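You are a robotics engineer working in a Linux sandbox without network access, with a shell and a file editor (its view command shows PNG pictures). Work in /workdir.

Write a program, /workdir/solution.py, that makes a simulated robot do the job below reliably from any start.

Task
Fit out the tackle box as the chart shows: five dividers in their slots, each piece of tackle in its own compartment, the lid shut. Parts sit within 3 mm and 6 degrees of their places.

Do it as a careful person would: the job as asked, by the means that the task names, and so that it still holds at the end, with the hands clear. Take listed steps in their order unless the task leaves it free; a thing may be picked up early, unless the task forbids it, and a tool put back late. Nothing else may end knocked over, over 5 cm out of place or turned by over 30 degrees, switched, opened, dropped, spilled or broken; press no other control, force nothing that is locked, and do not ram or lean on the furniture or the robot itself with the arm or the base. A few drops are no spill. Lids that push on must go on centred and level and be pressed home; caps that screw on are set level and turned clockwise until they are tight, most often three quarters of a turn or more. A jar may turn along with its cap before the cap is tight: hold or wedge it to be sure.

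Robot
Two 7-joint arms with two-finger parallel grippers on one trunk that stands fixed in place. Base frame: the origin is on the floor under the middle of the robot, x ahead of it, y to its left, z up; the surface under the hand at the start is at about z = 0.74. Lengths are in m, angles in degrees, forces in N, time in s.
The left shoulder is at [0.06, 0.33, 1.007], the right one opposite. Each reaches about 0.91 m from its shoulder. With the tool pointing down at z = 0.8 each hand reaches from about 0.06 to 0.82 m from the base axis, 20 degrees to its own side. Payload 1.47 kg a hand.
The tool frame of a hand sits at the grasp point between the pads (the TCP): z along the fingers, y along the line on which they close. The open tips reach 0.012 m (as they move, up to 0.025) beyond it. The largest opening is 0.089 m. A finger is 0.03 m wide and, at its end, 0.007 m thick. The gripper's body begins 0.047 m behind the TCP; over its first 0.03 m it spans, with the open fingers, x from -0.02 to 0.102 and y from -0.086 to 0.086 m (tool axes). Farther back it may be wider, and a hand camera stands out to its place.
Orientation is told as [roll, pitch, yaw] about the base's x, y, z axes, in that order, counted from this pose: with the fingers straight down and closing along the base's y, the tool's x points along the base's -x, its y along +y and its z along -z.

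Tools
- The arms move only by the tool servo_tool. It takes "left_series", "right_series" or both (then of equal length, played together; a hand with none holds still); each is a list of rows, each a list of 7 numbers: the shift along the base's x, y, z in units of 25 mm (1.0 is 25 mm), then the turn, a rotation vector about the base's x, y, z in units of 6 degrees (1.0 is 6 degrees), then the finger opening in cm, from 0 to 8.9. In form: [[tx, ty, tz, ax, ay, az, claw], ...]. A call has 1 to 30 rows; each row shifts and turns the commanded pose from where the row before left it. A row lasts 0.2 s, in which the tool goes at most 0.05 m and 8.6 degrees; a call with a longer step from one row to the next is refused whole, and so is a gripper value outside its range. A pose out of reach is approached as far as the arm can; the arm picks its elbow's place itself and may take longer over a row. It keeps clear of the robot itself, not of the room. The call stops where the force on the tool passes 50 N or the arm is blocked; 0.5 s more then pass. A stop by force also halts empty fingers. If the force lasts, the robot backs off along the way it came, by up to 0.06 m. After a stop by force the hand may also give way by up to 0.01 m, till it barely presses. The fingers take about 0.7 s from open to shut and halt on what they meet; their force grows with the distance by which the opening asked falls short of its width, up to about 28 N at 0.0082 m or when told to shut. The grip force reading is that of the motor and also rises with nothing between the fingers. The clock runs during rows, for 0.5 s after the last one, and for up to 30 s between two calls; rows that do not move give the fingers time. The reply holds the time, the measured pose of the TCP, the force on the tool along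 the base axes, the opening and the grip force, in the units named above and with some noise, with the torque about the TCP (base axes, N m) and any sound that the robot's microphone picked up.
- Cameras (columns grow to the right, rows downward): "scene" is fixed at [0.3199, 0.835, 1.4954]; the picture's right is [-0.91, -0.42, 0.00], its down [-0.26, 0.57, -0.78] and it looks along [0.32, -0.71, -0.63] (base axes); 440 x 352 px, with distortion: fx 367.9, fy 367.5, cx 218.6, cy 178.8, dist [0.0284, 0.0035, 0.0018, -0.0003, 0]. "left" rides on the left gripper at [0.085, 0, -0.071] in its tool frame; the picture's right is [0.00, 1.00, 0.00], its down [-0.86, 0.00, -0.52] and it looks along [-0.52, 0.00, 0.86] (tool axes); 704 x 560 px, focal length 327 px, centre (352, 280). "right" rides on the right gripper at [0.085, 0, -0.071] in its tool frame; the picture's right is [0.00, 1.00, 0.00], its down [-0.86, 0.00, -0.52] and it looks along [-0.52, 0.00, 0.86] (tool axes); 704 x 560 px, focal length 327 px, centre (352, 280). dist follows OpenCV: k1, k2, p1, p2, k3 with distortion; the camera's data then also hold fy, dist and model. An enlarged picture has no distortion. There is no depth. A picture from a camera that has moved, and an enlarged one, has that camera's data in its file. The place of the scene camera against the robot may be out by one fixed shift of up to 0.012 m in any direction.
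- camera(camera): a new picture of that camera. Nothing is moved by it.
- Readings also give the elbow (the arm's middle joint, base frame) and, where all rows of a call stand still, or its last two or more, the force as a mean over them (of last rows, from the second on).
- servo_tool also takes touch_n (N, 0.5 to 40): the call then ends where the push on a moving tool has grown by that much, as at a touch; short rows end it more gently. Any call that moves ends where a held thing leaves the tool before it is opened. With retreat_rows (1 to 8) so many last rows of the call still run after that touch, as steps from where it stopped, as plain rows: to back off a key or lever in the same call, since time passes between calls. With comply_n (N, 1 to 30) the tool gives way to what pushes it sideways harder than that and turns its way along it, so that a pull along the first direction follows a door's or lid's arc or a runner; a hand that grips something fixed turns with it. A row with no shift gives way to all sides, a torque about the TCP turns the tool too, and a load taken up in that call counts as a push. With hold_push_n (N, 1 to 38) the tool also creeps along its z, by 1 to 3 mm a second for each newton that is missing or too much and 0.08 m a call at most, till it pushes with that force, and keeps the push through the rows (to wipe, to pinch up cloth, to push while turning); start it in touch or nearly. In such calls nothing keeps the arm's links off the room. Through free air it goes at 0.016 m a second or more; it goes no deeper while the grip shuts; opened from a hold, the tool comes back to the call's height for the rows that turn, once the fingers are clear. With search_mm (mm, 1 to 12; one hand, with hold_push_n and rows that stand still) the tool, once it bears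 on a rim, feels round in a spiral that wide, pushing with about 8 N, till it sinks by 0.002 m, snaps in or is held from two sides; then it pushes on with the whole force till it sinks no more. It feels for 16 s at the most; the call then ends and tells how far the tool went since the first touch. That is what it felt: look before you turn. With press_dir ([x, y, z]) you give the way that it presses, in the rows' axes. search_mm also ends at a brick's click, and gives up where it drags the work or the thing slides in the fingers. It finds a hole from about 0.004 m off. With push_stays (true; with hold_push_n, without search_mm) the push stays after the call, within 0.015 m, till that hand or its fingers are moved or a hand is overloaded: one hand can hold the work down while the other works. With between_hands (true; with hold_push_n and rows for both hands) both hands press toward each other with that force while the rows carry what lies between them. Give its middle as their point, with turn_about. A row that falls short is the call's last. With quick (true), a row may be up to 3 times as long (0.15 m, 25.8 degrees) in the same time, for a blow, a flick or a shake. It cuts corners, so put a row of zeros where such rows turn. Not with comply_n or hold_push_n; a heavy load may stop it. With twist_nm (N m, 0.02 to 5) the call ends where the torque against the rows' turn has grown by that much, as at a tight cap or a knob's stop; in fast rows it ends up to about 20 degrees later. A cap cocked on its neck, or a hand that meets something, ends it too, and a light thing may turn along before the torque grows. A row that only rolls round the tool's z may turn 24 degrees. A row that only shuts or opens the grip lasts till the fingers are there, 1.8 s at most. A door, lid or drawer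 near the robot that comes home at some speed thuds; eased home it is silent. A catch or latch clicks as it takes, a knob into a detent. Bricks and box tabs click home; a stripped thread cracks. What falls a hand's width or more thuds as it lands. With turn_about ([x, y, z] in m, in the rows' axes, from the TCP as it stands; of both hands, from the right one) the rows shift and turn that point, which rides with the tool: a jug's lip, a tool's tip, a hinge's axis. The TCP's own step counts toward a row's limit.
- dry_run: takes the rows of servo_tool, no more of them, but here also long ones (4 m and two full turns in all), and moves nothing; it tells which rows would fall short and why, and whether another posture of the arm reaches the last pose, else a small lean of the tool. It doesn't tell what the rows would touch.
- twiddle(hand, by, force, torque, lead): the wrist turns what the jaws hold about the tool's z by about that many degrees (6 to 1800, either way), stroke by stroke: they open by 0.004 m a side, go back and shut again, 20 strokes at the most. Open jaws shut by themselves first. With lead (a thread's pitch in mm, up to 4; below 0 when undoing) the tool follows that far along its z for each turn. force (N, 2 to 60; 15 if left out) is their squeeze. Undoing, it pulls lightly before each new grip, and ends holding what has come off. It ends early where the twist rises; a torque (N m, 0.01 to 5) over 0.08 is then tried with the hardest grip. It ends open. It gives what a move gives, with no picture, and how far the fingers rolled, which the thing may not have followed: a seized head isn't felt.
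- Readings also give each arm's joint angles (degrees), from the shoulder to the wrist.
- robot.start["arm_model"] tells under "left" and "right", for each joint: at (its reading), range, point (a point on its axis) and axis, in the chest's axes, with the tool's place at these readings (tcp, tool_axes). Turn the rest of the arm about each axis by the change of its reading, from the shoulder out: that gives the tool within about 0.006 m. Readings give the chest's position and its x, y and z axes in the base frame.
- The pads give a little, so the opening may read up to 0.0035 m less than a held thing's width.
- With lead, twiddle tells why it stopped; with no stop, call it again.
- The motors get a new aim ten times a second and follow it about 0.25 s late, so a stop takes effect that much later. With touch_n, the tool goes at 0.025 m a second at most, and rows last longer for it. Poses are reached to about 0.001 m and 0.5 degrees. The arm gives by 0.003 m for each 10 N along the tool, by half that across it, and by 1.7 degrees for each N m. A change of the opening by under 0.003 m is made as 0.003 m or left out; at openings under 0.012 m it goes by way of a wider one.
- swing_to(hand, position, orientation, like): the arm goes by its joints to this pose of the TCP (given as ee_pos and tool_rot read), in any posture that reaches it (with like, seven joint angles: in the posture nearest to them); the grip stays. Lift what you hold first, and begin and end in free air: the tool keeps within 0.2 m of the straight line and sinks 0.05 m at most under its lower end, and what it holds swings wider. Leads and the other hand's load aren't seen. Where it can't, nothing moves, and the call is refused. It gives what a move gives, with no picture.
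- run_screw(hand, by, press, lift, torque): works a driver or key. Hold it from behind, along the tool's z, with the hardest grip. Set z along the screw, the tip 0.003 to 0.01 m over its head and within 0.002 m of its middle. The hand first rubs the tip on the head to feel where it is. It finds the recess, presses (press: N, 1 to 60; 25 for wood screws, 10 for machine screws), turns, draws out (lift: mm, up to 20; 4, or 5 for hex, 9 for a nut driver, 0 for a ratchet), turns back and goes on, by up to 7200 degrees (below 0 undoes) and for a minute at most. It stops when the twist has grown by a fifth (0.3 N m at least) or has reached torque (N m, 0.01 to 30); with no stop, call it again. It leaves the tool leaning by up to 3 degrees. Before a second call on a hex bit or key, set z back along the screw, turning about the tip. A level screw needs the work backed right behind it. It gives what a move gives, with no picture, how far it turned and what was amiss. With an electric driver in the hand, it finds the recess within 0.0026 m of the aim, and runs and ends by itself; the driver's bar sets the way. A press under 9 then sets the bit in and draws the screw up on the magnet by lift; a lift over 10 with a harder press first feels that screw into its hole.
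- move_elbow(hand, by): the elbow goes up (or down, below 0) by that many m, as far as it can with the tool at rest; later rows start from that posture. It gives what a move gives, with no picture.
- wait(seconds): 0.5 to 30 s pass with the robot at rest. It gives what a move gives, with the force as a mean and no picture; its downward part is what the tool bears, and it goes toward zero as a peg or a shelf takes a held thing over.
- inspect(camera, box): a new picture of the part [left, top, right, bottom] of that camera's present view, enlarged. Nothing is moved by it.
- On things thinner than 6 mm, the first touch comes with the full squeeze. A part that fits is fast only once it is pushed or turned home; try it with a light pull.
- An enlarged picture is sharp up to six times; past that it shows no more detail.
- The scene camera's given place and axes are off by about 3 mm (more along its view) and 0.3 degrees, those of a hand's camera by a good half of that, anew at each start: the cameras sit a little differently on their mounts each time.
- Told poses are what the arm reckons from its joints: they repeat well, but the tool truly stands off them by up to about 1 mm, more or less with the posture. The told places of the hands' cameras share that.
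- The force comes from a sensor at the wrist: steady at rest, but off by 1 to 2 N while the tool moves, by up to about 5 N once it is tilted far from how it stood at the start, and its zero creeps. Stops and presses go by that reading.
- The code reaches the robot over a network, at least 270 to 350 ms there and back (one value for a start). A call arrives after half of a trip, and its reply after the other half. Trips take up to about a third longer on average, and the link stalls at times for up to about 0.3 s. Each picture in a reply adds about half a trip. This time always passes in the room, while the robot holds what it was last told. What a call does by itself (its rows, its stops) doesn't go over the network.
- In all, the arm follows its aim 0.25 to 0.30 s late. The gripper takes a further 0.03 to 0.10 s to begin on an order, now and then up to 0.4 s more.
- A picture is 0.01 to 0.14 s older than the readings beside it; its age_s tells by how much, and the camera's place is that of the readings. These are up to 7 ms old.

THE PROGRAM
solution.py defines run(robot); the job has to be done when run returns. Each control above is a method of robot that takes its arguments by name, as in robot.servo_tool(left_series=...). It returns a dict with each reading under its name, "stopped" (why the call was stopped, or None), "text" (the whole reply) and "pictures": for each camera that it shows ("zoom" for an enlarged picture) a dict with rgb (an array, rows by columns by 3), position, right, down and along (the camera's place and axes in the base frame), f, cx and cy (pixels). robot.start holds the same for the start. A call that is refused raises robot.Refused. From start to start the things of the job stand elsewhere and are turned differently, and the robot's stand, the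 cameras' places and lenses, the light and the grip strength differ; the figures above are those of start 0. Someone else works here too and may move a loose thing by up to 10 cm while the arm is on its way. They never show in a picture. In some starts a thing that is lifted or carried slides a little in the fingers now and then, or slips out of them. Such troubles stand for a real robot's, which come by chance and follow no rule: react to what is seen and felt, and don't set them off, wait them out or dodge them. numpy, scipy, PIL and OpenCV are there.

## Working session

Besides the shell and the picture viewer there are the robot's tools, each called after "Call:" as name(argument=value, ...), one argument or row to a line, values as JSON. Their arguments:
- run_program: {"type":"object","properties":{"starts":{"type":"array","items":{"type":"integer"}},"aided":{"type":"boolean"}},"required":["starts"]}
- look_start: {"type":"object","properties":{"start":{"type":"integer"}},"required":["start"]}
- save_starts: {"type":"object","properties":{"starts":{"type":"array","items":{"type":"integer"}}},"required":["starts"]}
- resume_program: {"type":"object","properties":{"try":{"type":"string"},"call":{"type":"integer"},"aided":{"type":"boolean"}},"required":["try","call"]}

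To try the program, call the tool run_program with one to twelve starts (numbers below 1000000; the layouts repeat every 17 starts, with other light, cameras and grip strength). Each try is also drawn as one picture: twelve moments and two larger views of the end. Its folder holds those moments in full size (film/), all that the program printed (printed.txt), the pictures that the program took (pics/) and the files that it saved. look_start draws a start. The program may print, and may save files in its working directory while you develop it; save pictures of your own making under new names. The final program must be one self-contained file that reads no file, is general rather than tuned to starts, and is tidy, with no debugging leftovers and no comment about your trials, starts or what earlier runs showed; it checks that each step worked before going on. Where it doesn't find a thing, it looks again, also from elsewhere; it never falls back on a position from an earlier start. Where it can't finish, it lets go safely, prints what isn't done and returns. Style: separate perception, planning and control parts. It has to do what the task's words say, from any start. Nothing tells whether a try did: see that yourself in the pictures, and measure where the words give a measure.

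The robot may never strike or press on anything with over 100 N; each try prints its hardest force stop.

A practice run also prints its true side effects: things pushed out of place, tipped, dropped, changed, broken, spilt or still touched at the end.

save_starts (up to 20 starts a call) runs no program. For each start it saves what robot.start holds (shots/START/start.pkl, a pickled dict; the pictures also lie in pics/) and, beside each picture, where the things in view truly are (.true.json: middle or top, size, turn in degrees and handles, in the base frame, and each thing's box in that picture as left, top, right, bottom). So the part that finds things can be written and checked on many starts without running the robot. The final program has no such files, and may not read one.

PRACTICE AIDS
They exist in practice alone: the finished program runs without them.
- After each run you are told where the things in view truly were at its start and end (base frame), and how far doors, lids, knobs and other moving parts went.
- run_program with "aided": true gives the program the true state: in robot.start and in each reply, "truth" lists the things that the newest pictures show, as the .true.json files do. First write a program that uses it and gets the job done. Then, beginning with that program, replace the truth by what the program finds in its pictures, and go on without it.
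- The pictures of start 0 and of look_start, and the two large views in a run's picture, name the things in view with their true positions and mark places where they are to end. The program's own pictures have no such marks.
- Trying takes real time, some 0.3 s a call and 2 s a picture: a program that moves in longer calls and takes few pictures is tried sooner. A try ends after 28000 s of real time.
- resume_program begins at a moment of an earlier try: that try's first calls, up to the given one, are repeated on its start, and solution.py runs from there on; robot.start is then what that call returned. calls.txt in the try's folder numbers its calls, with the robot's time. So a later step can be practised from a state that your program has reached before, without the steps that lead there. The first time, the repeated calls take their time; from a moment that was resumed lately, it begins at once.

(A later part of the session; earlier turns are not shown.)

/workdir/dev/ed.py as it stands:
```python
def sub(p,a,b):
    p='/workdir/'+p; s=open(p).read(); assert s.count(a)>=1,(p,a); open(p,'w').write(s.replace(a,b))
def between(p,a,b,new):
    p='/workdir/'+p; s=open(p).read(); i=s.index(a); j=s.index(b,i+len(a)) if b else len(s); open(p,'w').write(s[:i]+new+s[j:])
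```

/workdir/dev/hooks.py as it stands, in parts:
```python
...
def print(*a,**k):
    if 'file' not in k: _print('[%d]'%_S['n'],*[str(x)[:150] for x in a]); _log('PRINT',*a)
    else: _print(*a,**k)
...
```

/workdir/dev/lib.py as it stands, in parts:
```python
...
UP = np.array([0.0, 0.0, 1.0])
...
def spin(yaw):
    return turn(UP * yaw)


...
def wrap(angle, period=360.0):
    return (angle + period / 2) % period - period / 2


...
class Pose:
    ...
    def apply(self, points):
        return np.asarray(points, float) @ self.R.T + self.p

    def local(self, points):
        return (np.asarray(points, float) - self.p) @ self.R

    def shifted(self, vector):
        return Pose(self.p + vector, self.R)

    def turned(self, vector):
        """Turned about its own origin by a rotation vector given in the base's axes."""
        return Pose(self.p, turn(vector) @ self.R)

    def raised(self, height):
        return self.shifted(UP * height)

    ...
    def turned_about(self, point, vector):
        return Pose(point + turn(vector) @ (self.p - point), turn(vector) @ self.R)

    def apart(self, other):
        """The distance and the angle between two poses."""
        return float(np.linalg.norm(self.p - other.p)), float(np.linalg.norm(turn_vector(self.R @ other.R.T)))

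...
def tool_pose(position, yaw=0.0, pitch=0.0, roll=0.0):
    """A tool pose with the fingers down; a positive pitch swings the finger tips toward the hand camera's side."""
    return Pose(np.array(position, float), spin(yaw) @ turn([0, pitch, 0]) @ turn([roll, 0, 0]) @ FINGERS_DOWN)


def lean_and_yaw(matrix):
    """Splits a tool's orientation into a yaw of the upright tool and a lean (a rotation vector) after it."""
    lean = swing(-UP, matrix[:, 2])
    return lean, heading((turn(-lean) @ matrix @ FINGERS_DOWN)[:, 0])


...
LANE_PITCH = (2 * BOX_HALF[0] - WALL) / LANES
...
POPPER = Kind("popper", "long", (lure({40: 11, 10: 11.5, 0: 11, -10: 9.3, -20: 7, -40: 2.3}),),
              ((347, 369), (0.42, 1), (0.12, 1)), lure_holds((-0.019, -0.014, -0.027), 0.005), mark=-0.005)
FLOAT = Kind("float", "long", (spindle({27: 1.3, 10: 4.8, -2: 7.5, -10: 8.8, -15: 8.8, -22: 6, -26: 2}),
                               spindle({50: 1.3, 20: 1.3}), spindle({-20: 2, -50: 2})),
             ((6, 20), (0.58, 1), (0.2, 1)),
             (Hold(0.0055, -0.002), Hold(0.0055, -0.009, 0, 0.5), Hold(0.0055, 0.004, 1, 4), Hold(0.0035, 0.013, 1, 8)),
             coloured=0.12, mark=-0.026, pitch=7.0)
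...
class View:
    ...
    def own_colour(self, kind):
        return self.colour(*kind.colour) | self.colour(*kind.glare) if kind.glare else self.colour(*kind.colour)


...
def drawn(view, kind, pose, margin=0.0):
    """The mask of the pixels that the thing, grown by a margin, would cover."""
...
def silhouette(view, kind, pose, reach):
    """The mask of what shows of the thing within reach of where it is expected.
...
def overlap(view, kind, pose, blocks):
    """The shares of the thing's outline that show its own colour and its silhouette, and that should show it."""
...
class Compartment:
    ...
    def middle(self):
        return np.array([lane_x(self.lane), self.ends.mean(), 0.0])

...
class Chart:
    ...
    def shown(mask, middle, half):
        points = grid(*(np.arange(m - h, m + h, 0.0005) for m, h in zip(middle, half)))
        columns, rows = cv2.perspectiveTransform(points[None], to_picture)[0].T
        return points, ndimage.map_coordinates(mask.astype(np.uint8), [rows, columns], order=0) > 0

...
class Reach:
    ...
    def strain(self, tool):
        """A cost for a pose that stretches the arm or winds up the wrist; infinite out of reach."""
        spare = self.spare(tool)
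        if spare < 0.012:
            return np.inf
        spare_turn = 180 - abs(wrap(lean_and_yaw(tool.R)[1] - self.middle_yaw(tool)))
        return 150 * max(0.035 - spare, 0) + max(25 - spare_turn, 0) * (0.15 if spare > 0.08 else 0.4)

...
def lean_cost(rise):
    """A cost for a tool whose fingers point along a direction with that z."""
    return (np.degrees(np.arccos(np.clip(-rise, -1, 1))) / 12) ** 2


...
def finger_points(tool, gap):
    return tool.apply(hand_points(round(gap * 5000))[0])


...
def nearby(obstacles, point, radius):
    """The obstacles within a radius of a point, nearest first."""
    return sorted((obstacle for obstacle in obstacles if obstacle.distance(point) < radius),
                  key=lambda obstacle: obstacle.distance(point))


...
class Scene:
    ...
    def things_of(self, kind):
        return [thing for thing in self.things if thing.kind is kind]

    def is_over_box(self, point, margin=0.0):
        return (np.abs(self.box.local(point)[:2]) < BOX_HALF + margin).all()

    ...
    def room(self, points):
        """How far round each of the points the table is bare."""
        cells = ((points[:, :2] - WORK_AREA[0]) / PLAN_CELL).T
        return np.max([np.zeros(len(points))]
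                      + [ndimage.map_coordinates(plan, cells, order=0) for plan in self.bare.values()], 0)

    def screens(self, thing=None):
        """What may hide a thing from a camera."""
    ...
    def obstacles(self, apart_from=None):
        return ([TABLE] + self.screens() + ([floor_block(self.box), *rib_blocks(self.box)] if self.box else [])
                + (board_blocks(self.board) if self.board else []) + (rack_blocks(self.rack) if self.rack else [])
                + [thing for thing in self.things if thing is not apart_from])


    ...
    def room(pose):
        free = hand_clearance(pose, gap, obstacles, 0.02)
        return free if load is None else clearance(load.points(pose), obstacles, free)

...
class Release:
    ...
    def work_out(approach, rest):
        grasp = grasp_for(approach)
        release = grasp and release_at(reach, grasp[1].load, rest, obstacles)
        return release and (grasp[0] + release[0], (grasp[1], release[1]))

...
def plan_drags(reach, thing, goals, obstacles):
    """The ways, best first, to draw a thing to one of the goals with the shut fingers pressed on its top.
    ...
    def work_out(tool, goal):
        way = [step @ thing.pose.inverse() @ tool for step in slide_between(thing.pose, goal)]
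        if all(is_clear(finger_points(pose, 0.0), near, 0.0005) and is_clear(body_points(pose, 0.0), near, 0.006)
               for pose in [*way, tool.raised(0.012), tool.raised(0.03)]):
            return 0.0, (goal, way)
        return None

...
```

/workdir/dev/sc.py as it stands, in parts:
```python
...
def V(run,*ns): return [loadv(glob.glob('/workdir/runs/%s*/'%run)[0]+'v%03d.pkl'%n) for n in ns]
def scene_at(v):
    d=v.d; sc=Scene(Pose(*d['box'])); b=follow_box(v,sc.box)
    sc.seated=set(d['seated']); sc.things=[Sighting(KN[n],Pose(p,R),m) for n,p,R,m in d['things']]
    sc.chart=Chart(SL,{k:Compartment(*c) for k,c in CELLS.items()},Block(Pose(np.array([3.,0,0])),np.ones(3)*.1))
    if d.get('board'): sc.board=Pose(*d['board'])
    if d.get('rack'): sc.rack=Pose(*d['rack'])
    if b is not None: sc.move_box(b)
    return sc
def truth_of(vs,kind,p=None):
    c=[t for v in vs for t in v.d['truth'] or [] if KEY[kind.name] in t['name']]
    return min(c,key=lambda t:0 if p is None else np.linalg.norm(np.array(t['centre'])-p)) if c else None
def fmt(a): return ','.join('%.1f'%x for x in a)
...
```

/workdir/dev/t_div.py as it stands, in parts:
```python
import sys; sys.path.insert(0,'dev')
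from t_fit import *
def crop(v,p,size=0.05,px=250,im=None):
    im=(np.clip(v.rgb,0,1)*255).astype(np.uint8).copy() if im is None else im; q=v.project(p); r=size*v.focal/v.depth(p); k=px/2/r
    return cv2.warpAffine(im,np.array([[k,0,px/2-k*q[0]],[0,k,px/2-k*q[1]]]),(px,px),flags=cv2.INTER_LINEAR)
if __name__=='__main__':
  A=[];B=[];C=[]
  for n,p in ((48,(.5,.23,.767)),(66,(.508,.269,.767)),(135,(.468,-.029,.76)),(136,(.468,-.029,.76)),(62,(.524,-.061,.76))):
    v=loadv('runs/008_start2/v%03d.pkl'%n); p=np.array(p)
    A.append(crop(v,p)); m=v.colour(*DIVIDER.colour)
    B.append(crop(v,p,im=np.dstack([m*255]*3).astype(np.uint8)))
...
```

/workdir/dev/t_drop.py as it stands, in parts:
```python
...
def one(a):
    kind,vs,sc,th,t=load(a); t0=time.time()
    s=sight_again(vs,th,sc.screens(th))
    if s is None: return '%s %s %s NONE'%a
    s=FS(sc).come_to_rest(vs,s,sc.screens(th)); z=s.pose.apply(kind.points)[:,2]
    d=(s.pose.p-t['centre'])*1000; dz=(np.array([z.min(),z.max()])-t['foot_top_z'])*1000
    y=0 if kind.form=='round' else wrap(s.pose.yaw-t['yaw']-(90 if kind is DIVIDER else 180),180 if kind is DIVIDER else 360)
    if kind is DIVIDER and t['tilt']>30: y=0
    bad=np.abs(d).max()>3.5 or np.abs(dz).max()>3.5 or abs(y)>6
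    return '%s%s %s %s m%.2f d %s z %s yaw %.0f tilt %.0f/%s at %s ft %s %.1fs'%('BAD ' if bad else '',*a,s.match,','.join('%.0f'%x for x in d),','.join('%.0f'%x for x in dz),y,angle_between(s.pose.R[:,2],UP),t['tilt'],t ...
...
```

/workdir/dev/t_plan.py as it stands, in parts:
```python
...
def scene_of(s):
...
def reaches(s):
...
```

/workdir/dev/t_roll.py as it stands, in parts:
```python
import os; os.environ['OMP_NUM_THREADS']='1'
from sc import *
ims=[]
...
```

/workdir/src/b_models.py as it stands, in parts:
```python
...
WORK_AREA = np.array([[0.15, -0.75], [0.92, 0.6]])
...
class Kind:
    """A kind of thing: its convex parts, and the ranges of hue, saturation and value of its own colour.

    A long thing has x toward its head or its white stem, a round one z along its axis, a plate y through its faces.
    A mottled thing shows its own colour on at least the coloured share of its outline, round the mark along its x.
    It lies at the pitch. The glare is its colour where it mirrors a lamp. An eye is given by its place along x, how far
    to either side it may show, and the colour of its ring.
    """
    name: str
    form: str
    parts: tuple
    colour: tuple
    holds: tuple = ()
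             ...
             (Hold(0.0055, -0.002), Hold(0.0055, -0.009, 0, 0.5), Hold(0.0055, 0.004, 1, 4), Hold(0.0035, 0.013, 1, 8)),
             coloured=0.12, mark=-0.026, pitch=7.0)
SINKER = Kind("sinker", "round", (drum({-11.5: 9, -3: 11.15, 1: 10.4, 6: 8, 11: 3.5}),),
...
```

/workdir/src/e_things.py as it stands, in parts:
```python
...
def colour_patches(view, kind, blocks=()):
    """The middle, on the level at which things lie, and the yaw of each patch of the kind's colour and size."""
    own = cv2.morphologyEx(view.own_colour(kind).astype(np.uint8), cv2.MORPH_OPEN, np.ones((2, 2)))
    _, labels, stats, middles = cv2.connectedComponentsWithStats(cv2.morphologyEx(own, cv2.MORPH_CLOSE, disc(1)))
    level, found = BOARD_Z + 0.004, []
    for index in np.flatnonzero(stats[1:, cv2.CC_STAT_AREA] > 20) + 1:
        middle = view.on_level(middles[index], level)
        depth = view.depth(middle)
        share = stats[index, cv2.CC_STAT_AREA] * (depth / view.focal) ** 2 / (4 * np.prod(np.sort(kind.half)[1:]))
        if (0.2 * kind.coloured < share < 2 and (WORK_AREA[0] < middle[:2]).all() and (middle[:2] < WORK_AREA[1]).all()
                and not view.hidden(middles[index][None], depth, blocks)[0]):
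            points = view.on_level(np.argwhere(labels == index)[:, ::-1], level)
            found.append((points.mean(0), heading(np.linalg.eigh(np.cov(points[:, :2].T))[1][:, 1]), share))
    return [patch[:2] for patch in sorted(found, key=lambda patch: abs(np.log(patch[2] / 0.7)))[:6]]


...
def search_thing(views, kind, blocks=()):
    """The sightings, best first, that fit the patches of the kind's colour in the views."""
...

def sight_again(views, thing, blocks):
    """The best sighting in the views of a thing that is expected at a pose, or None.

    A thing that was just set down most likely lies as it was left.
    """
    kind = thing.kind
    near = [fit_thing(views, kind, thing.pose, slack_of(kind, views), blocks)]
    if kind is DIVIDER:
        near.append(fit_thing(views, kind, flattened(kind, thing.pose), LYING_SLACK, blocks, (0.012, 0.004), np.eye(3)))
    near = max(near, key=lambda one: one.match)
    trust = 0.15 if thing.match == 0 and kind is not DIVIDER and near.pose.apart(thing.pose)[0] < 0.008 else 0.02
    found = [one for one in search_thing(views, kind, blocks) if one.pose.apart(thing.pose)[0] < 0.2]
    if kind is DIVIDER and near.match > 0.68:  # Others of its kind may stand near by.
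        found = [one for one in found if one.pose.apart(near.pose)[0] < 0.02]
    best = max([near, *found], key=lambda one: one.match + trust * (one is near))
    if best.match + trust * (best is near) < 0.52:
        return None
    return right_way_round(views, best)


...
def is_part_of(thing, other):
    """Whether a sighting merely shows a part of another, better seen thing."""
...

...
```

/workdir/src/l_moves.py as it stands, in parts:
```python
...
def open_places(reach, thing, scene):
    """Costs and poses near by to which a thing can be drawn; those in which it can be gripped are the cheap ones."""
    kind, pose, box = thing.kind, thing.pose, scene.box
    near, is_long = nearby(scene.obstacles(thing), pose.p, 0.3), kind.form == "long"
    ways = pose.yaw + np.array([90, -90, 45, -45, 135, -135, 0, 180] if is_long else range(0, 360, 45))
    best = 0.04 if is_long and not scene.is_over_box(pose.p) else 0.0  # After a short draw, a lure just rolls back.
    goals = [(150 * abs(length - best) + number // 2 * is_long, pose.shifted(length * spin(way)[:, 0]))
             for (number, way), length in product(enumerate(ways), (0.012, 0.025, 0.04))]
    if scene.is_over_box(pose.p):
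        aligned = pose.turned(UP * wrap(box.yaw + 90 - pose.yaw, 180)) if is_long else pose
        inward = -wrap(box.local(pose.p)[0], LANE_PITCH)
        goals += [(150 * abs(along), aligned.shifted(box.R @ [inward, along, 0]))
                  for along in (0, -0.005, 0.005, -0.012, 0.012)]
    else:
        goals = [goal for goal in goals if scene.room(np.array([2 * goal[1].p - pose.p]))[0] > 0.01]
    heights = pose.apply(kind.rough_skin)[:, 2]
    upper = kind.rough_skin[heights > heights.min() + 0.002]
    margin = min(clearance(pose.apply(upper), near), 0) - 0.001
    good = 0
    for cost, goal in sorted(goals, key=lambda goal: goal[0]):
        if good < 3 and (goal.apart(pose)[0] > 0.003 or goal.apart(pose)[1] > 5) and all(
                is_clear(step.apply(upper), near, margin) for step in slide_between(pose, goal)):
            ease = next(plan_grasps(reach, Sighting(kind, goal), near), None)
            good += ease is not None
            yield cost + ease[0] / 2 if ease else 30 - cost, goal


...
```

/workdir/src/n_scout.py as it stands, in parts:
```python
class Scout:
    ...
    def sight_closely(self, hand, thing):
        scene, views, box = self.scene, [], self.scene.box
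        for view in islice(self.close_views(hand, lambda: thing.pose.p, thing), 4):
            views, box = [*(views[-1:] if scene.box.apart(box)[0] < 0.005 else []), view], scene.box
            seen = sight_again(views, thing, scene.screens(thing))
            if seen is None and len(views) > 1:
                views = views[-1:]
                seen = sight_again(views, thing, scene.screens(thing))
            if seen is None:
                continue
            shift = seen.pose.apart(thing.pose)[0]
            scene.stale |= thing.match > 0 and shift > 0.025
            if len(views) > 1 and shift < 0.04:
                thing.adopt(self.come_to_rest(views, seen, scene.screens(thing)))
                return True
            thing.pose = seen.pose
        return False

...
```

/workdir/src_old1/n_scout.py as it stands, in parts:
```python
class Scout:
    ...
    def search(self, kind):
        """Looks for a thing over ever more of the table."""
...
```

Call:
run_program(
  starts=[11,15],
  aided=true,
)

```text
start 11: the program ran to its end; ended at 411 s after 203 calls; force stops 0; side effects: none; picture: runs/035_start11/film.png
truly, at the start (base frame, m): tackle box middle [0.638, -0.003, 0.758], turned -93.0 degrees; yellow divider middle [0.605, 0.333, 0.767], turned -91.0 degrees; yellow divider middle [0.604, 0.293, 0.767], turned -91.0 degrees; yellow divider middle [0.604, 0.253, 0.767], turned -91.0 degrees; yellow divider middle [0.603, 0.213, 0.767], turned -91.0 degrees; yellow divider middle [0.602, 0.173, 0.767], turned -91.0 degrees; green minnow lure middle [0.463, -0.209, 0.748], turned 131.0 degrees; pink pencil lure middle [0.614, -0.234, 0.76], turned -96.0 degrees; orange crank lure middle [0.591, -0.351, 0.76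], turned -96.0 degrees; red popper lure middle [0.763, -0.297, 0.748], turned -96.0 degrees; bell sinker middle [0.644, -0.358, 0.763], turned -96.0 degrees; purple bead tub middle [0.448, -0.291, 0.751], turned -151.0 degrees; white float middle [0.486, -0.133, 0.748], turned 177.0 degrees; blue leader spool middle [0.736, -0.415, 0.758], turned 115.0 degrees; tackle board middle [0.633, -0.286, 0.75], turned -96.0 degrees; tackle box lid middle [0.772, -0.009, 0.847], turned to 125.0 degrees (shut 0.0, open 125.0)
truly, at the end (base frame, m): tackle box middle [0.638, -0.003, 0.758], turned -93.0 degrees; yellow divider middle [0.605, 0.333, 0.767], turned -91.0 degrees; yellow divider middle [0.604, 0.293, 0.767], turned -91.0 degrees; yellow divider middle [0.604, 0.253, 0.767], turned -91.0 degrees; yellow divider middle [0.603, 0.213, 0.767], turned -91.0 degrees; yellow divider middle [0.602, 0.173, 0.767], turned -91.0 degrees; green minnow lure middle [0.458, -0.224, 0.748], turned 155.0 degrees; pink pencil lure middle [0.614, -0.234, 0.76], turned -96.0 degrees; orange crank lure middle [0.591, -0.351, 0.76], turned -96.0 degrees; red popper lure middle [0.765, -0.311, 0.748], turned -99.0 degrees; bell sinker middle [0.644, -0.358, 0.763], turned -96.0 degrees; purple bead tub middle [0.448, -0.291, 0.751], turned -151.0 degrees; white float middle [0.486, -0.133, 0.748], turned 177.0 degrees; blue leader spool middle [0.736, -0.415, 0.758], turned 115.0 degrees; divider board middle [0.604, 0.253, 0.75], turned -91.0 degrees; tackle board middle [0.633, -0.286, 0.75], turned -96.0 degrees
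truly, parts that move: tackle box lid turns from 0 (shut) to 125 (open) degrees: 125 at the start, 125 to 125 on the way, 125 at the end
[58] drag popper True 1 789,-240,824 y83 l15 7s
popper 20 0.045 0 True want 42,-15,-0 got 16,2,-0 turn 0.0 want 0.0 tilt 0
[72] drag popper True 1 775,-307,833 y-96 l0 7s
popper 160 0.045 0 True want -42,-15,0 got -40,-16,0 turn 0.0 want 0.0 tilt 0
[86] drag popper True 1 770,-306,833 y-72 l15 7s
popper 0 0.0 25 True want 0,0,0 got 1,0,0 turn 24.0 want 25.0 tilt 0
[100] drag popper True 1 777,-277,831 y108 l15 7s
popper 30 0.03 0 True want 26,-15,0 got 11,-2,1 turn -1.0 want 0.0 tilt 41
[114] drag popper True 1 794,-312,826 y108 l15 6s
popper 150 0.03 0 True want -26,-15,-0 got 0,1,-0 turn -1.0 want 0.0 tilt 41
[128] drag popper True 1 795,-305,818 y107 l15 6s
popper 135 0.025 0 True want -18,-18,0 got 0,7,-1 turn -1.0 want 0.0 tilt 0
[142] drag popper True 1 767,-294,834 y81 l0 8s
popper 0 0.0 -25 True want 0,0,0 got 1,1,0 turn -24.0 want -25.0 tilt 0
[162] drag minnow True 1 484,-255,835 y-49 l0 8s
minnow 20 0.04 0 True want 38,-14,-0 got 36,-15,-0 turn 0.0 want 0.0 tilt 0
[178] drag minnow True 1 485,-251,834 y-24 l0 9s
minnow 0 0.0 25 True want 0,0,0 got -1,-2,0 turn 25.0 want 25.0 tilt 0
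[194] drag minnow True 1 466,-228,834 y-24 l0 8s
minnow 210 0.03 0 True want -26,15,0 got -24,14,0 turn -1.0 want 0.0 tilt 0
[203] Not done: the divider in lane 1, slot 1; the divider in lane 1, slot 4; the divider in lane 2, slot 2; the divider in lane 2, slot 5; the divider in l
calls 203 t 410.9 real 201

start 15: the program ran to its end; ended at 390 s after 197 calls; force stops 0; side effects: none; picture: runs/035_start15/film.png
truly, at the start (base frame, m): tackle box middle [0.631, -0.041, 0.758], turned -110.0 degrees; yellow divider middle [0.615, 0.3, 0.767], turned -90.0 degrees; yellow divider middle [0.615, 0.26, 0.767], turned -90.0 degrees; yellow divider middle [0.615, 0.22, 0.767], turned -90.0 degrees; yellow divider middle [0.615, 0.18, 0.767], turned -90.0 degrees; yellow divider middle [0.615, 0.14, 0.767], turned -90.0 degrees; green minnow lure middle [0.479, -0.428, 0.748], turned -90.0 degrees; pink pencil lure middle [0.59, -0.285, 0.76], turned -90.0 degrees; orange crank lure middle [0.58, -0.404, 0.76], turned -90.0 degrees; red popper lure middle [0.746, -0.366, 0.748], turned 95.0 degrees; bell sinker middle [0.633, -0.405, 0.763], turned -90.0 degrees; purple bead tub middle [0.464, -0.145, 0.751], turned -125.0 degrees; white float middle [0.776, -0.233, 0.748], turned -29.0 degrees; blue leader spool middle [0.53, -0.335, 0.76], turned -128.0 degrees; tackle board middle [0.615, -0.335, 0.75], turned -90.0 degrees; tackle box lid middle [0.758, -0.087, 0.847], turned to 125.0 degrees (shut 0.0, open 125.0)
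truly, at the end (base frame, m): tackle box middle [0.631, -0.041, 0.758], turned -110.0 degrees; yellow divider middle [0.615, 0.3, 0.767], turned -90.0 degrees; yellow divider middle [0.615, 0.26, 0.767], turned -90.0 degrees; yellow divider middle [0.615, 0.22, 0.767], turned -90.0 degrees; yellow divider middle [0.615, 0.18, 0.767], turned -90.0 degrees; yellow divider middle [0.615, 0.14, 0.767], turned -90.0 degrees; green minnow lure middle [0.466, -0.42, 0.748], turned -115.0 degrees; pink pencil lure middle [0.59, -0.285, 0.76], turned -90.0 degrees; orange crank lure middle [0.58, -0.404, 0.76], turned -90.0 degrees; red popper lure middle [0.774, -0.36, 0.748], turned 89.0 degrees; bell sinker middle [0.633, -0.405, 0.763], turned -90.0 degrees; white float middle [0.776, -0.233, 0.748], turned -29.0 degrees; blue leader spool middle [0.53, -0.335, 0.76], turned -128.0 degrees; tackle board middle [0.615, -0.335, 0.75], turned -90.0 degrees; divider board middle [0.615, 0.22, 0.75], turned -90.0 degrees
truly, parts that move: tackle box lid turns from 0 (shut) to 125 (open) degrees: 125 at the start, 125 to 125 on the way, 125 at the end
[56] drag popper True 1 766,-423,833 y-85 l0 6s
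popper 20 0.045 0 True want 42,15,0 got 41,16,0 turn 0.0 want -0.0 tilt 0
[70] drag popper True 1 780,-378,832 y-85 l15 7s
popper 160 0.045 0 True want -42,15,0 got -42,16,0 turn 0.0 want -0.0 tilt 0
[84] drag popper True 1 772,-377,832 y-110 l15 8s
popper 0 0.0 25 True want 0,0,0 got -0,-1,0 turn -24.0 want -25.0 tilt 0
[98] drag popper True 1 780,-409,825 y-108 l15 6s
popper 30 0.03 0 True want 26,15,-0 got 9,-1,-0 turn 0.0 want -0.0 tilt 0
[112] drag popper True 1 793,-367,828 y-109 l15 6s
popper 150 0.03 0 True want -26,15,-0 got -10,2,1 turn 0.0 want -0.0 tilt 41
[126] drag popper True 1 797,-364,829 y-110 l15 6s
popper 135 0.025 0 True want -18,18,0 got 0,-7,-1 turn -1.0 want -0.0 tilt 0
[140] drag popper True 1 770,-375,832 y-86 l0 8s
popper 0 0.0 -25 True want 0,0,0 got -0,3,-0 turn 19.0 want 25.0 tilt 0
[160] drag minnow True 1 465,-378,834 y90 l0 6s
minnow 20 0.04 0 True want 38,14,-0 got 38,14,-0 turn 0.0 want -0.0 tilt 0
[174] drag minnow True 1 470,-379,834 y65 l0 8s
minnow 0 0.0 25 True want 0,0,0 got 0,0,0 turn -25.0 want -25.0 tilt 0
[190] drag minnow True 1 473,-411,834 y65 l0 7s
minnow 210 0.03 0 True want -26,-15,0 got -27,-14,0 turn 0.0 want -0.0 tilt 0
[197] Not done: the divider in lane 1, slot 1; the divider in lane 1, slot 4; the divider in lane 2, slot 2; the divider in lane 2, slot 5; the divider in l
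calls 197 t 390.0 real 199
```

```bash
cd /workdir && python3 - <<'E'
import sys; sys.path.insert(0,'/workdir/dev')
from ed import *
between('src/l_moves.py','def open_places','    heights = pose.apply','''def crest_of(thing):
    """The middle of a thing's top."""
    points = thing.pose.apply(thing.kind.points)
    top = points[:, 2].max()
    return np.array([*points[points[:, 2] > top - 0.001, :2].mean(0), top])


def open_places(reach, thing, scene):
    """Costs and poses near by to which a thing can be drawn; those in which it can be gripped are the cheap ones.

    A long thing rolls when it is drawn sideways, so it is rather turned or drawn nearly along its length.
    """
    kind, pose, box = thing.kind, thing.pose, scene.box
    near, is_long = nearby(scene.obstacles(thing), pose.p, 0.3), kind.form == "long"
    ways = (20, -20, 160, -160, 0, 180, 90, -90) if is_long else range(0, 360, 45)
    goals = [(150 * length + 8 * (is_long and abs(way) == 90), pose.shifted(length * spin(pose.yaw + way)[:, 0]))
             for way, length in product(ways, (0.012, 0.025, 0.04))]
    if scene.is_over_box(pose.p):
        aligned = pose.turned(UP * wrap(box.yaw + 90 - pose.yaw, 180)) if is_long else pose
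        inward = -wrap(box.local(pose.p)[0], LANE_PITCH)
        goals += [(150 * abs(along), aligned.shifted(box.R @ [inward, along, 0]))
                  for along in (0, -0.005, 0.005, -0.012, 0.012)]
    else:
        goals = [goal for goal in goals if scene.room(np.array([2 * goal[1].p - pose.p]))[0] > 0.01]
        goals += [(abs(angle) / 15, pose.turned_about(crest_of(thing), UP * angle))
                  for angle in (-18, 18, -35, 35) if is_long]
''')
between('src/l_moves.py','    points, near = thing.pose.apply(thing.kind.points), nearby','    def work_out(tool, goal)','''    crest, near, presses = crest_of(thing), nearby(obstacles, thing.pose.p, 0.3), []
    is_long = thing.kind.form == "long"
    for yaw, pitch, roll in product(range(0, 360, 45), (0, -15, 15, -30, 30), (0, -15, 15)):
        tool = tool_pose(crest, yaw + is_long * thing.pose.yaw, pitch, roll)
        tips = finger_points(tool, 0.0)
        tool = tool.shifted(crest - tips[tips[:, 2] < tips[:, 2].min() + 0.0005].mean(0))
        rolling = 20 * is_long * abs(tool.R[:, 2] @ thing.pose.R[:, 1])
        cost = reach.strain(tool.raised(0.02)) + 2 * lean_cost(tool.R[2, 2]) + 2 * abs(np.sin(np.radians(yaw))) + rolling
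        presses += [(cost + 300 * abs(aside), tool.shifted(aside * tool.R[:, 0]))
                    for aside in ((0,) if pitch else (0, -0.005, 0.005, -0.01, 0.01))]

''')
between('src/e_things.py','def overlap','    if kind.form != "plate":','''def overlap(view, kind, pose, blocks):
    """The shares of the thing's outline that show its colours and its silhouette, and that should show it."""
    model, seen = drawn(view, kind, pose), silhouette(view, kind, pose, 0.008)
    white = np.zeros_like(model)
    if kind.form == "long" and seen.any():  # A dark back looks like shade, a white belly like the floor.
        level = np.median(view.val[seen])
        white = model & (view.sat < 0.16) & (view.val > max(0.9 * level, 0.45))
        seen |= white | (model & (view.val < 0.5 * level))
''')
between('src/e_things.py','    return np.array([(model & view.own_colour(kind))','def match','''    own = (model & view.own_colour(kind))[at].sum()
    coloured = own + min(white[at].sum(), 2 * own) * (kind is not FLOAT)
    return np.array([coloured, (model & seen)[at].sum(), shown.sum()]) * stride / (whole + 1)


''')
E
sed -n '/^def overlap/,/^def match/p' src/e_things.py; dev/build.sh lib; python3 dev/t_roll.py; cat > dev/t_sh.py <<'E'
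import os; os.environ['OMP_NUM_THREADS']='1'
from sc import *
import lib, t_plan
for s in (11,15):
    sc=t_plan.scene_of(s); R=t_plan.reaches(s); th=sc.things_of(POPPER)[0]; t0=time.time()
    goals=list(open_places(R['right'],th,sc))
    for c,g in goals: print(s,'%.1f'%c,fmt(th.pose.local(g.p)*1000),'%.0f'%wrap(g.yaw-th.pose.yaw))
    for g,way in islice(plan_drags(R['right'],th,goals,sc.obstacles(th)),3): print('  ',fmt(th.pose.local(g.p)*1000),'%.0f'%wrap(g.yaw-th.pose.yaw),lean_and_yaw(way[0].R),time.time()-t0)
E
python3 dev/t_sh.py
```

```text
def overlap(view, kind, pose, blocks):
    """The shares of the thing's outline that show its colours and its silhouette, and that should show it."""
    model, seen = drawn(view, kind, pose), silhouette(view, kind, pose, 0.008)
    white = np.zeros_like(model)
    if kind.form == "long" and seen.any():  # A dark back looks like shade, a white belly like the floor.
        level = np.median(view.val[seen])
        white = model & (view.sat < 0.16) & (view.val > max(0.9 * level, 0.45))
        seen |= white | (model & (view.val < 0.5 * level))
    if kind.form != "plate":
        seen = ndimage.binary_fill_holes(seen)
    rows, columns = np.nonzero(model | seen)
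    stride = len(rows) // 1500 + 1
    shown = is_shown(view, kind, pose, np.column_stack([columns, rows])[::stride].astype(float), blocks)
    at = rows[::stride][shown], columns[::stride][shown]
    whole = max(model.sum(), *(cv2.contourArea(corners.astype(np.float32)) for corners in outlines(view, kind, pose)))
    own = (model & view.own_colour(kind))[at].sum()
    coloured = own + min(white[at].sum(), 2 * own) * (kind is not FLOAT)
    return np.array([coloured, (model & seen)[at].sum(), shown.sum()]) * stride / (whole + 1)


def match(views, kind, pose, blocks=()):
034_start28 44 [0.763, -0.297, 0.748] 0 [0.74, 0.756] [0.78 0.99 1.08] [0.78 0.99 1.08]
034_start28 48 [0.763, -0.297, 0.748] 0 [0.74, 0.756] [0.76 1.   1.07] [0.76 1.   1.07]
034_start28 61 [0.776, -0.3, 0.751] 90 [0.738, 0.764] [0.4  1.   1.26] [0.51 0.95 1.05]
034_start28 64 [0.776, -0.3, 0.751] 90 [0.738, 0.764] [0.69 0.94 1.2 ] [0.56 0.91 1.03]
034_start28 72 [0.776, -0.3, 0.751] 90 [0.738, 0.764] [0.31 0.99 1.17] [0.31 0.99 1.01]
034_start28 75 [0.776, -0.3, 0.751] 90 [0.738, 0.764] [0.39 1.   1.16] [0.38 1.   1.02]
034_start28 78 [0.776, -0.3, 0.751] 90 [0.738, 0.764] [0.48 1.   1.24] [0.5  1.   1.03]
034_start28 81 [0.776, -0.3, 0.751] 90 [0.738, 0.764] [0.76 0.87 0.97] [0.73 0.87 0.96]
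034_start28 143 [0.634, -0.02, 0.755] 90 [0.742, 0.768] [0.01 0.26 0.3 ] [0.01 0.25 0.32]
034_start11 61 none
034_start11 64 none
033_start32 802 [0.619, -0.102, 0.784] 90 [0.744, 0.824] [0.12 0.64 1.33] [0.1  0.61 1.22]
033_start32 805 [0.619, -0.102, 0.784] 90 [0.744, 0.824] [0.22 0.77 1.16] [0.22 0.77 1.15]
033_start32 814 [0.619, -0.102, 0.784] 90 [0.744, 0.824] [0.35 0.82 1.27] [0.3  0.81 1.1 ]
033_start32 817 [0.619, -0.102, 0.784] 90 [0.744, 0.824] [0.1  0.62 1.32] [0.09 0.6  1.24]
11 28.8 0.8,5.2,0.0 -18
11 11.4 0.8,-5.2,0.0 18
11 28.2 11.3,4.1,0.0 0
11 12.0 11.3,-4.1,0.0 0
11 28.2 -11.3,4.1,0.0 0
11 7.3 -11.3,-4.1,0.0 0
   -11.3,-4.1,0.0 0 (array([ 0., -0.,  0.]), 84.0) 0.5137467384338379
   -11.3,-4.1,0.0 0 (array([ 0., -0.,  0.]), -96.0) 0.5183579921722412
   -11.3,-4.1,0.0 0 (array([ 0., -0.,  0.]), 129.0) 0.5241224765777588
15 1.6 0.8,5.2,0.0 -18
15 9.5 11.3,4.1,0.0 0
15 28.2 11.3,-4.1,0.0 0
15 11.5 -11.3,4.1,0.0 0
   0.8,5.2,0.0 -18 (array([ 0., -0.,  0.]), -85.00000000000001) 0.33098578453063965
   0.8,5.2,0.0 -18 (array([ 0., -0.,  0.]), 94.99999999999999) 0.3355734348297119
   0.8,5.2,0.0 -18 (array([ 0., -0.,  0.]), -40.000000000000014) 0.3406214714050293
```

```bash
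cd /workdir && python3 - <<'E'
import sys; sys.path.insert(0,'/workdir/dev')
from ed import *
sub('src/l_moves.py','if good < 3 and','if good < 6 and')
sub('src/l_moves.py','yield cost + ease[0] / 2 if ease else 30 - cost, goal','yield min(cost + ease[0], 24) if ease else 32 - cost, goal')
sub('src/e_things.py','''    coloured = own + min(white[at].sum(), 2 * own) * (kind is not FLOAT)
    return np.array([coloured, (model & seen)[at].sum(), shown.sum()]) * stride / (whole + 1)
''','''    return np.array([own + min(white[at].sum(), 2 * own), (model & seen)[at].sum(), shown.sum()]) * stride / (whole + 1)
''')
sub('src/e_things.py','if (0.2 * kind.coloured < share < 2 and (WORK_AREA[0] < middle[:2]).all() and (middle[:2] < WORK_AREA[1]).all()\n                and not','least = 0.025 if kind.form == "long" else 0.2 * kind.coloured\n        if (least < share < 2 and (WORK_AREA[0] < middle[:2]).all() and (middle[:2] < WORK_AREA[1]).all()\n                and not')
sub('src/b_models.py','coloured=0.12, mark=-0.026','coloured=0.25, mark=-0.026')
sub('src/b_models.py','A mottled thing shows its own colour on at least the coloured share of its outline, round the mark along its x.','A mottled thing shows its colours on at least the coloured share of its outline, round the mark along its x.')
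between('src/e_things.py','def sight_again','    kind = thing.kind','''def sight_again(views, thing, others, blocks):
    """The best sighting in the views of a thing that is expected at a pose among other things, or None.

    A thing that was just set down most likely lies as it was left.
    """
''')
sub('src/e_things.py','''    found = [one for one in search_thing(views, kind, blocks) if one.pose.apart(thing.pose)[0] < 0.2]
''','''    found = [one for one in search_thing(views, kind, blocks)
             if one.pose.apart(thing.pose)[0] < 0.2 and not any(is_part_of(one, other) for other in others)]
''')
import re
s=open('src/n_scout.py').read(); s=s.replace('sight_again(views, thing, scene.screens(thing))','sight_again(views, thing, scene.things, scene.screens(thing))'); open('src/n_scout.py','w').write(s)
s=open('dev/t_drop.py').read(); s=s.replace('sight_again(vs,th,sc.screens(th))','sight_again(vs,th,sc.things,sc.screens(th))'); open('dev/t_drop.py','w').write(s)
E
dev/build.sh lib; python3 dev/t_sh.py; cat dev/t_alias.py | head -40; cat dev/reg.py | head -60
```

```text
11 30.8 0.8,5.2,0.0 -18
11 21.7 0.8,-5.2,0.0 18
11 30.2 11.3,4.1,0.0 0
11 22.3 11.3,-4.1,0.0 0
11 30.2 -11.3,4.1,0.0 0
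11 12.9 -11.3,-4.1,0.0 0
11 30.2 12.0,-0.0,0.0 0
11 30.2 -12.0,0.0,0.0 0
11 5.3 3.0,-9.6,0.0 35
11 28.2 23.5,8.6,0.0 0
11 24.0 23.5,-8.6,0.0 0
11 28.2 -23.5,8.6,0.0 0
11 8.3 -23.5,-8.6,0.0 0
   3.0,-9.6,0.0 35 (array([ 0., -0.,  0.]), 84.0) 1.1112685203552246
   3.0,-9.6,0.0 35 (array([ 0., -0.,  0.]), -96.0) 1.1171574592590332
   3.0,-9.6,0.0 35 (array([ 0., -0.,  0.]), 129.0) 1.1224400997161865
15 2.1 0.8,5.2,0.0 -18
15 17.2 11.3,4.1,0.0 0
15 30.2 11.3,-4.1,0.0 0
15 21.1 -11.3,4.1,0.0 0
15 30.2 -11.3,-4.1,0.0 0
15 30.2 12.0,-0.0,0.0 0
15 30.2 -12.0,0.0,0.0 0
15 3.8 3.0,9.6,0.0 -35
15 9.6 23.5,8.6,0.0 0
15 28.2 23.5,-8.6,0.0 0
15 16.1 -23.5,8.6,0.0 0
   0.8,5.2,0.0 -18 (array([ 0., -0.,  0.]), -85.00000000000001) 0.9072754383087158
   0.8,5.2,0.0 -18 (array([ 0., -0.,  0.]), 94.99999999999999) 0.9111413955688477
   0.8,5.2,0.0 -18 (array([ 0., -0.,  0.]), -40.000000000000014) 0.9152061939239502
import sys; sys.path.insert(0,'dev')
from sc import *
import time, collections, lib
rng=np.random.default_rng(int(sys.argv[1])); N=int(sys.argv[2]); C=collections.Counter(); T=0
fs=[f for r in ('029_start13','029_start17','029_start18','029_start19','031_start21','031_start22','031_start23','031_start24') for f in sorted(glob.glob('runs/%s/v*.pkl'%r))]
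while sum(C.values())<N:
    f=fs[rng.integers(len(fs))]; v=loadv(f)
    if v.focal>400 or not v.d['box']: continue
    oa=lib.outline_agrees; lib.outline_agrees=lambda *a:True; b=fit_box(v,Pose(*v.d["box"])); lib.outline_agrees=oa
    if b is None: continue
    t=time.time(); same=follow_box(v,b); T+=time.time()-t
    if same is None or same.apart(b)[0]>.002: print('LOST unmoved',f)
    for mode in ('lane','along','any'):
        d={'lane':b.R@[rng.choice([-1,1])*.054+rng.uniform(-.012,.012),rng.uniform(-.012,.012),0],'along':b.R@[rng.uniform(-.003,.003),rng.choice([-1,1])*rng.uniform(.01,.1),0],'any':spin(rng.uniform(0,360))[:,0]*rng.uniform(.02,.1)}[mode]
        last=b.shifted(d).turned(UP*(rng.uniform(-10,10) if mode=='any' else 0))
        r=follow_box(v,last); k='none' if r is None else 'ok' if r.apart(b)[0]<.003 else 'WRONG'
        C[mode,k]+=1
        if k=='WRONG' and len(sys.argv)>3: print(f,mode,fmt(b.local(r.p)*1000))
print(sorted(C.items()),'%.2f s per unmoved'%(T/N*3))
import os; os.environ['OMP_NUM_THREADS']='1'; os.environ['OPENBLAS_NUM_THREADS']='1'
from sc import *
import re, multiprocessing as mp, pickle
cv2.setNumThreads(1)
def err(kind,pose,t):
    d=(pose.p-t['centre'])*1000
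    y=0 if kind.form=='round' else wrap(pose.yaw-t['yaw']-(90 if kind is DIVIDER else 180),180 if kind is DIVIDER else 360)
    return d,y
def one(a):
    run,name,ns=a; kind=KN[name]; vs=V(run,*ns)
    if not vs[0].d['truth']: return None
    sc=scene_at(vs[-1]); c=sc.things_of(kind)
    if not c: return None
    th=min(c,key=lambda t:np.linalg.norm(t.pose.p-vs[-1].d['tool'][0])); t=truth_of(vs,kind,th.pose.p)
    s=sight_again(vs,th,sc.screens(th))
    if s is None or t is None: return (run,name,ns,0,np.zeros(3),0,t and t['tilt'],0,0)
    s=settle(vs,s,sc.levels(s),sc.screens(th)); d,y=err(kind,s.pose,t)
    return (run,name,ns,s.match,d,y,t['tilt'],d@spin(s.pose.yaw)[:,0],sc.is_over_box(s.pose.p))
def fp(a):
    run,ns,name=a; kind=KN[name]; vs=V(run,*ns); sc=scene_at(vs[-1]); t=truth_of(vs,kind)
    r=search_thing(vs,kind,sc.screens())
    good=[x.match for x in r if t and np.linalg.norm(x.pose.p-t['centre'])<0.012]; bad=[x.match for x in r if not t or np.linalg.norm(x.pose.p-t['centre'])>0.025]
    return name,max(good,default=0),max(bad,default=0),run,ns[-1]
if __name__=='__main__':
    runs=sys.argv[2:] or ['025_start4','025_start12','025_start13','025_start15']; jobs=[]; sv=[]
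    for run in runs:
        have=sorted(int(f[1:-4]) for f in os.listdir('/workdir/runs/'+run) if f.endswith('.pkl') and f[0]=='v'); seen=set()
        for l in open('/workdir/runs/%s/log.txt'%run):
            m=re.search(r'inspect True (.*?) m\d.*\[(\d+), (\d+)\]',l)
            if m and m[1]!='divider' and sum(j[:2]==(run,m[1]) for j in jobs)<3: jobs.append((run,m[1],(int(m[2]),int(m[3]))))
            m=re.search(r'\[(\d+) .*survey right False',l)
            if m and sum(j[0]==run for j in sv)<16: sv+=[(run,[n for n in have if n<=int(m[1])][-5:],k.name) for k in TACKLE]
    with mp.Pool(os.cpu_count()) as p:
        if 'i' in sys.argv[1]:
            R=[r for r in p.map(one,jobs) if r]
            for k in TACKLE:
                q=[r for r in R if r[1]==k.name]
                print(k.name,len(q),'m',' '.join('%.2f'%r[3] for r in q),'| xy',' '.join('%.0f'%np.linalg.norm(r[4][:2]) for r in q),'| along',' '.join('%.1f%s'%(r[7],'b'*int(r[8])) for r in q) if k.form=='long' else '')
        if 's' in sys.argv[1]:
            R=p.map(fp,sv)
            for k in TACKLE:
                q=[r for r in R if r[0]==k.name]; print(k.name,'true',' '.join('%.2f'%r[1] for r in q),'| false',' '.join('%.2f'%r[2] for r in q))
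```

```bash
cd /workdir && sed -i 's/sight_again(vs,th,sc.screens(th))/sight_again(vs,th,sc.things,sc.screens(th))/' dev/reg.py && time python3 dev/reg.py is 031_start21 031_start22 032_start20 032_start25 032_start26 032_start34 033_start27 033_start29 033_start31 033_start33 034_start28 035_start15
```

```text
minnow 25 m 0.84 0.83 0.79 0.85 0.83 0.86 0.86 0.74 0.85 0.81 0.81 0.72 0.91 0.84 0.87 0.83 0.77 0.80 0.78 0.86 0.86 0.73 0.88 0.87 0.86 | xy 2 1 2 3 1 4 1 4 2 1 2 1 2 1 2 3 2 3 2 1 1 3 1 1 2 | along -1.0 -1.0b -1.3 -2.4b 0.3 -3.5b -0.8 -3.6b -1.9 -0.0b -1.3 0.7b -1.7 -0.2b -1.6 -1.1b -1.7 -1.6 -1.7 -0.8 -0.6 -2.4b -0.4 -0.6 -1.1
pencil 23 m 0.88 0.83 0.86 0.83 0.86 0.81 0.86 0.79 0.86 0.76 0.86 0.84 0.79 0.86 0.87 0.78 0.88 0.88 0.84 0.86 0.79 0.84 0.82 | xy 1 1 1 1 1 1 1 2 0 1 1 0 1 1 3 2 1 1 2 1 2 0 2 | along 1.0 1.4b 1.2 1.0b 0.2 1.4b -0.6 -0.9b 0.2 1.2b -1.1 -0.2 -1.2b -0.2 2.2 1.6b -0.3 -1.0 0.9b 0.5 1.8b 0.4 1.9b
crank 25 m 0.87 0.84 0.79 0.89 0.84 0.88 0.75 0.89 0.84 0.85 0.88 0.80 0.88 0.79 0.78 0.86 0.82 0.89 0.88 0.83 0.87 0.86 0.89 0.79 0.78 | xy 1 2 3 2 2 2 3 2 3 2 1 1 3 1 2 1 2 3 1 2 1 1 2 1 4 | along 0.4 1.1b 2.9b 1.4 -2.0b 1.7 -0.7b 1.1 0.6b 1.3b 0.5 -0.1b 2.0 -0.3b -0.3b 1.2 2.2 0.8 0.9 -0.5b 1.4 -0.8b 1.6 0.9b -3.6b
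popper 28 m 0.91 0.85 0.92 0.83 0.89 0.84 0.81 0.86 0.92 0.76 0.86 0.91 0.82 0.92 0.85 0.93 0.92 0.91 0.89 0.87 0.89 0.86 0.90 0.86 0.90 0.88 0.91 0.92 | xy 1 3 1 1 1 3 1 0 1 4 1 0 4 2 4 1 3 1 1 3 2 2 1 1 1 0 1 1 | along -0.9 -3.1b 1.0 0.8b 0.5 -1.8b 1.0 -0.2b 0.3 1.1 0.6 -0.3 -3.5b -0.7 1.1b -0.2 -3.0b -0.7 -0.2 -2.1b 1.5 -1.2b -0.8 -0.2 -0.2 0.2 -0.7 -0.5
sinker 23 m 0.86 0.61 0.64 0.83 0.82 0.81 0.86 0.79 0.85 0.63 0.88 0.65 0.88 0.68 0.88 0.63 0.89 0.59 0.88 0.81 0.85 0.76 0.79 | xy 0 4 6 0 1 2 2 4 1 5 0 6 1 3 2 3 0 4 0 1 1 0 1 | along 
bead tub 24 m 0.88 0.87 0.82 0.87 0.83 0.87 0.81 0.85 0.87 0.84 0.85 0.83 0.81 0.90 0.78 0.85 0.75 0.88 0.88 0.88 0.87 0.79 0.86 0.79 | xy 0 0 2 0 1 1 1 0 1 2 1 1 1 1 2 2 3 1 1 1 1 1 1 2 | along 
float 21 m 0.85 0.76 0.82 0.81 0.77 0.80 0.81 0.74 0.80 0.72 0.80 0.78 0.82 0.74 0.84 0.80 0.78 0.84 0.76 0.77 0.70 | xy 1 3 1 2 0 0 1 4 1 3 0 2 1 3 1 1 2 1 1 1 2 | along 0.0 -2.6b 1.1 -2.1b 0.3 -0.1b -1.0 -3.4b 0.8 -3.0b -0.3 -2.2b -0.1 -1.9b -0.9 -0.8 -1.9b -0.3 -1.1b -0.2 -2.3b
leader spool 21 m 0.90 0.86 0.88 0.87 0.90 0.83 0.87 0.85 0.87 0.85 0.90 0.85 0.87 0.86 0.87 0.90 0.85 0.89 0.84 0.89 0.84 | xy 1 1 1 1 1 3 0 2 0 1 0 2 2 1 3 0 2 1 2 0 2 | along 
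minnow true 0.88 0.88 0.86 0.87 0.81 0.82 0.84 0.82 0.84 0.88 0.79 0.89 0.88 0.89 0.81 0.83 0.90 0.91 0.86 | false 0.00 0.00 0.00 0.50 0.00 0.00 0.00 0.00 0.00 0.00 0.00 0.00 0.00 0.00 0.00 0.62 0.00 0.00 0.00
pencil true 0.90 0.89 0.89 0.86 0.87 0.86 0.88 0.86 0.90 0.85 0.89 0.91 0.87 0.88 0.88 0.84 0.91 0.91 0.83 | false 0.00 0.00 0.00 0.00 0.00 0.00 0.00 0.00 0.00 0.00 0.00 0.00 0.00 0.00 0.00 0.00 0.00 0.00 0.00
crank true 0.84 0.87 0.87 0.87 0.86 0.89 0.88 0.87 0.89 0.85 0.86 0.90 0.89 0.88 0.86 0.89 0.92 0.91 0.84 | false 0.00 0.00 0.00 0.00 0.00 0.00 0.00 0.00 0.00 0.12 0.00 0.00 0.00 0.00 0.00 0.00 0.30 0.00 0.00
popper true 0.90 0.87 0.88 0.90 0.85 0.89 0.93 0.85 0.88 0.88 0.87 0.92 0.87 0.88 0.92 0.89 0.90 0.89 0.86 | false 0.00 0.00 0.00 0.00 0.00 0.00 0.00 0.00 0.00 0.00 0.00 0.00 0.00 0.00 0.00 0.00 0.00 0.00 0.00
sinker true 0.77 0.81 0.78 0.87 0.77 0.81 0.75 0.75 0.77 0.77 0.73 0.81 0.78 0.79 0.74 0.86 0.79 0.79 0.73 | false 0.22 0.12 0.26 0.42 0.66 0.71 0.46 0.41 0.17 0.53 0.40 0.62 0.37 0.32 0.30 0.29 0.36 0.24 0.67
bead tub true 0.86 0.86 0.86 0.87 0.85 0.43 0.86 0.86 0.89 0.81 0.78 0.86 0.86 0.87 0.82 0.80 0.89 0.89 0.86 | false 0.00 0.00 0.00 0.00 0.00 0.00 0.00 0.00 0.00 0.00 0.00 0.00 0.00 0.00 0.00 0.00 0.00 0.00 0.00
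float true 0.85 0.82 0.61 0.00 0.72 0.71 0.75 0.75 0.75 0.74 0.73 0.74 0.77 0.76 0.69 0.76 0.85 0.85 0.75 | false 0.38 0.31 0.00 0.00 0.00 0.00 0.42 0.00 0.00 0.00 0.00 0.42 0.00 0.00 0.00 0.00 0.00 0.57 0.00
leader spool true 0.90 0.91 0.91 0.90 0.86 0.87 0.87 0.87 0.88 0.87 0.86 0.89 0.90 0.90 0.87 0.92 0.87 0.91 0.89 | false 0.00 0.00 0.00 0.00 0.00 0.00 0.00 0.00 0.00 0.00 0.00 0.00 0.00 0.00 0.00 0.00 0.00 0.00 0.00
real	5m1.929s
user	9m21.968s
sys	0m3.301s
```

```bash
cd /workdir && cat > dev/t_fl.py <<'E'
import os; os.environ['OMP_NUM_THREADS']='1'
from sc import *
import re
for run in ('031_start21','031_start22'):
    have=sorted(int(f[1:-4]) for f in os.listdir('/workdir/runs/'+run) if f.endswith('.pkl') and f[0]=='v'); k=0
    for l in open('/workdir/runs/%s/log.txt'%run):
        m=re.search(r'\[(\d+) .*survey right False',l)
        if m and k<2:
            k+=1; ns=[n for n in have if n<=int(m[1])][-5:]; vs=V(run,*ns); sc=scene_at(vs[-1]); t=truth_of(vs,FLOAT)
            r=search_thing(vs,FLOAT,sc.screens()); print(l[:150].strip(),t and t['centre'],[(round(x.match,2),x.pose.p.round(3)) for x in r[:2]])
            if r: print([overlap(v,FLOAT,r[0].pose,sc.screens()).round(2) for v in r[0].views])
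E
python3 dev/t_fl.py
```

```text
[38 76s] survey right False min 0.88 pen 0.90 cra 0.84 pop 0.90 sin 0.76 bea 0.86 flo 0.85 lea 0.90 board 515,-235,746 rack 498,319,746 [0.589, -0.193, 0.76] [(0.85, array([ 0.588, -0.193,  0.761])), (0.74, array([ 0.593, -0.203,  0.761]))]
[array([0.27, 0.92, 1.12]), array([0.47, 0.91, 1.07]), array([0.63, 0.98, 1.1 ]), array([0.3 , 0.97, 1.12]), array([0.45, 0.99, 1.12])]
[39 84s] survey right False min 0.88 pen 0.89 cra 0.87 pop 0.87 sin 0.81 bea 0.86 flo 0.82 lea 0.91 board 466,-235,746 rack 475,302,746 [0.554, -0.316, 0.76] [(0.82, array([ 0.554, -0.316,  0.761])), (0.31, array([ 0.359, -0.352,  0.762]))]
[array([0.78, 0.98, 1.18]), array([0.5 , 0.97, 1.21]), array([0.57, 0.98, 1.15]), array([0.89, 0.98, 1.24]), array([0.8 , 0.98, 1.11])]
```

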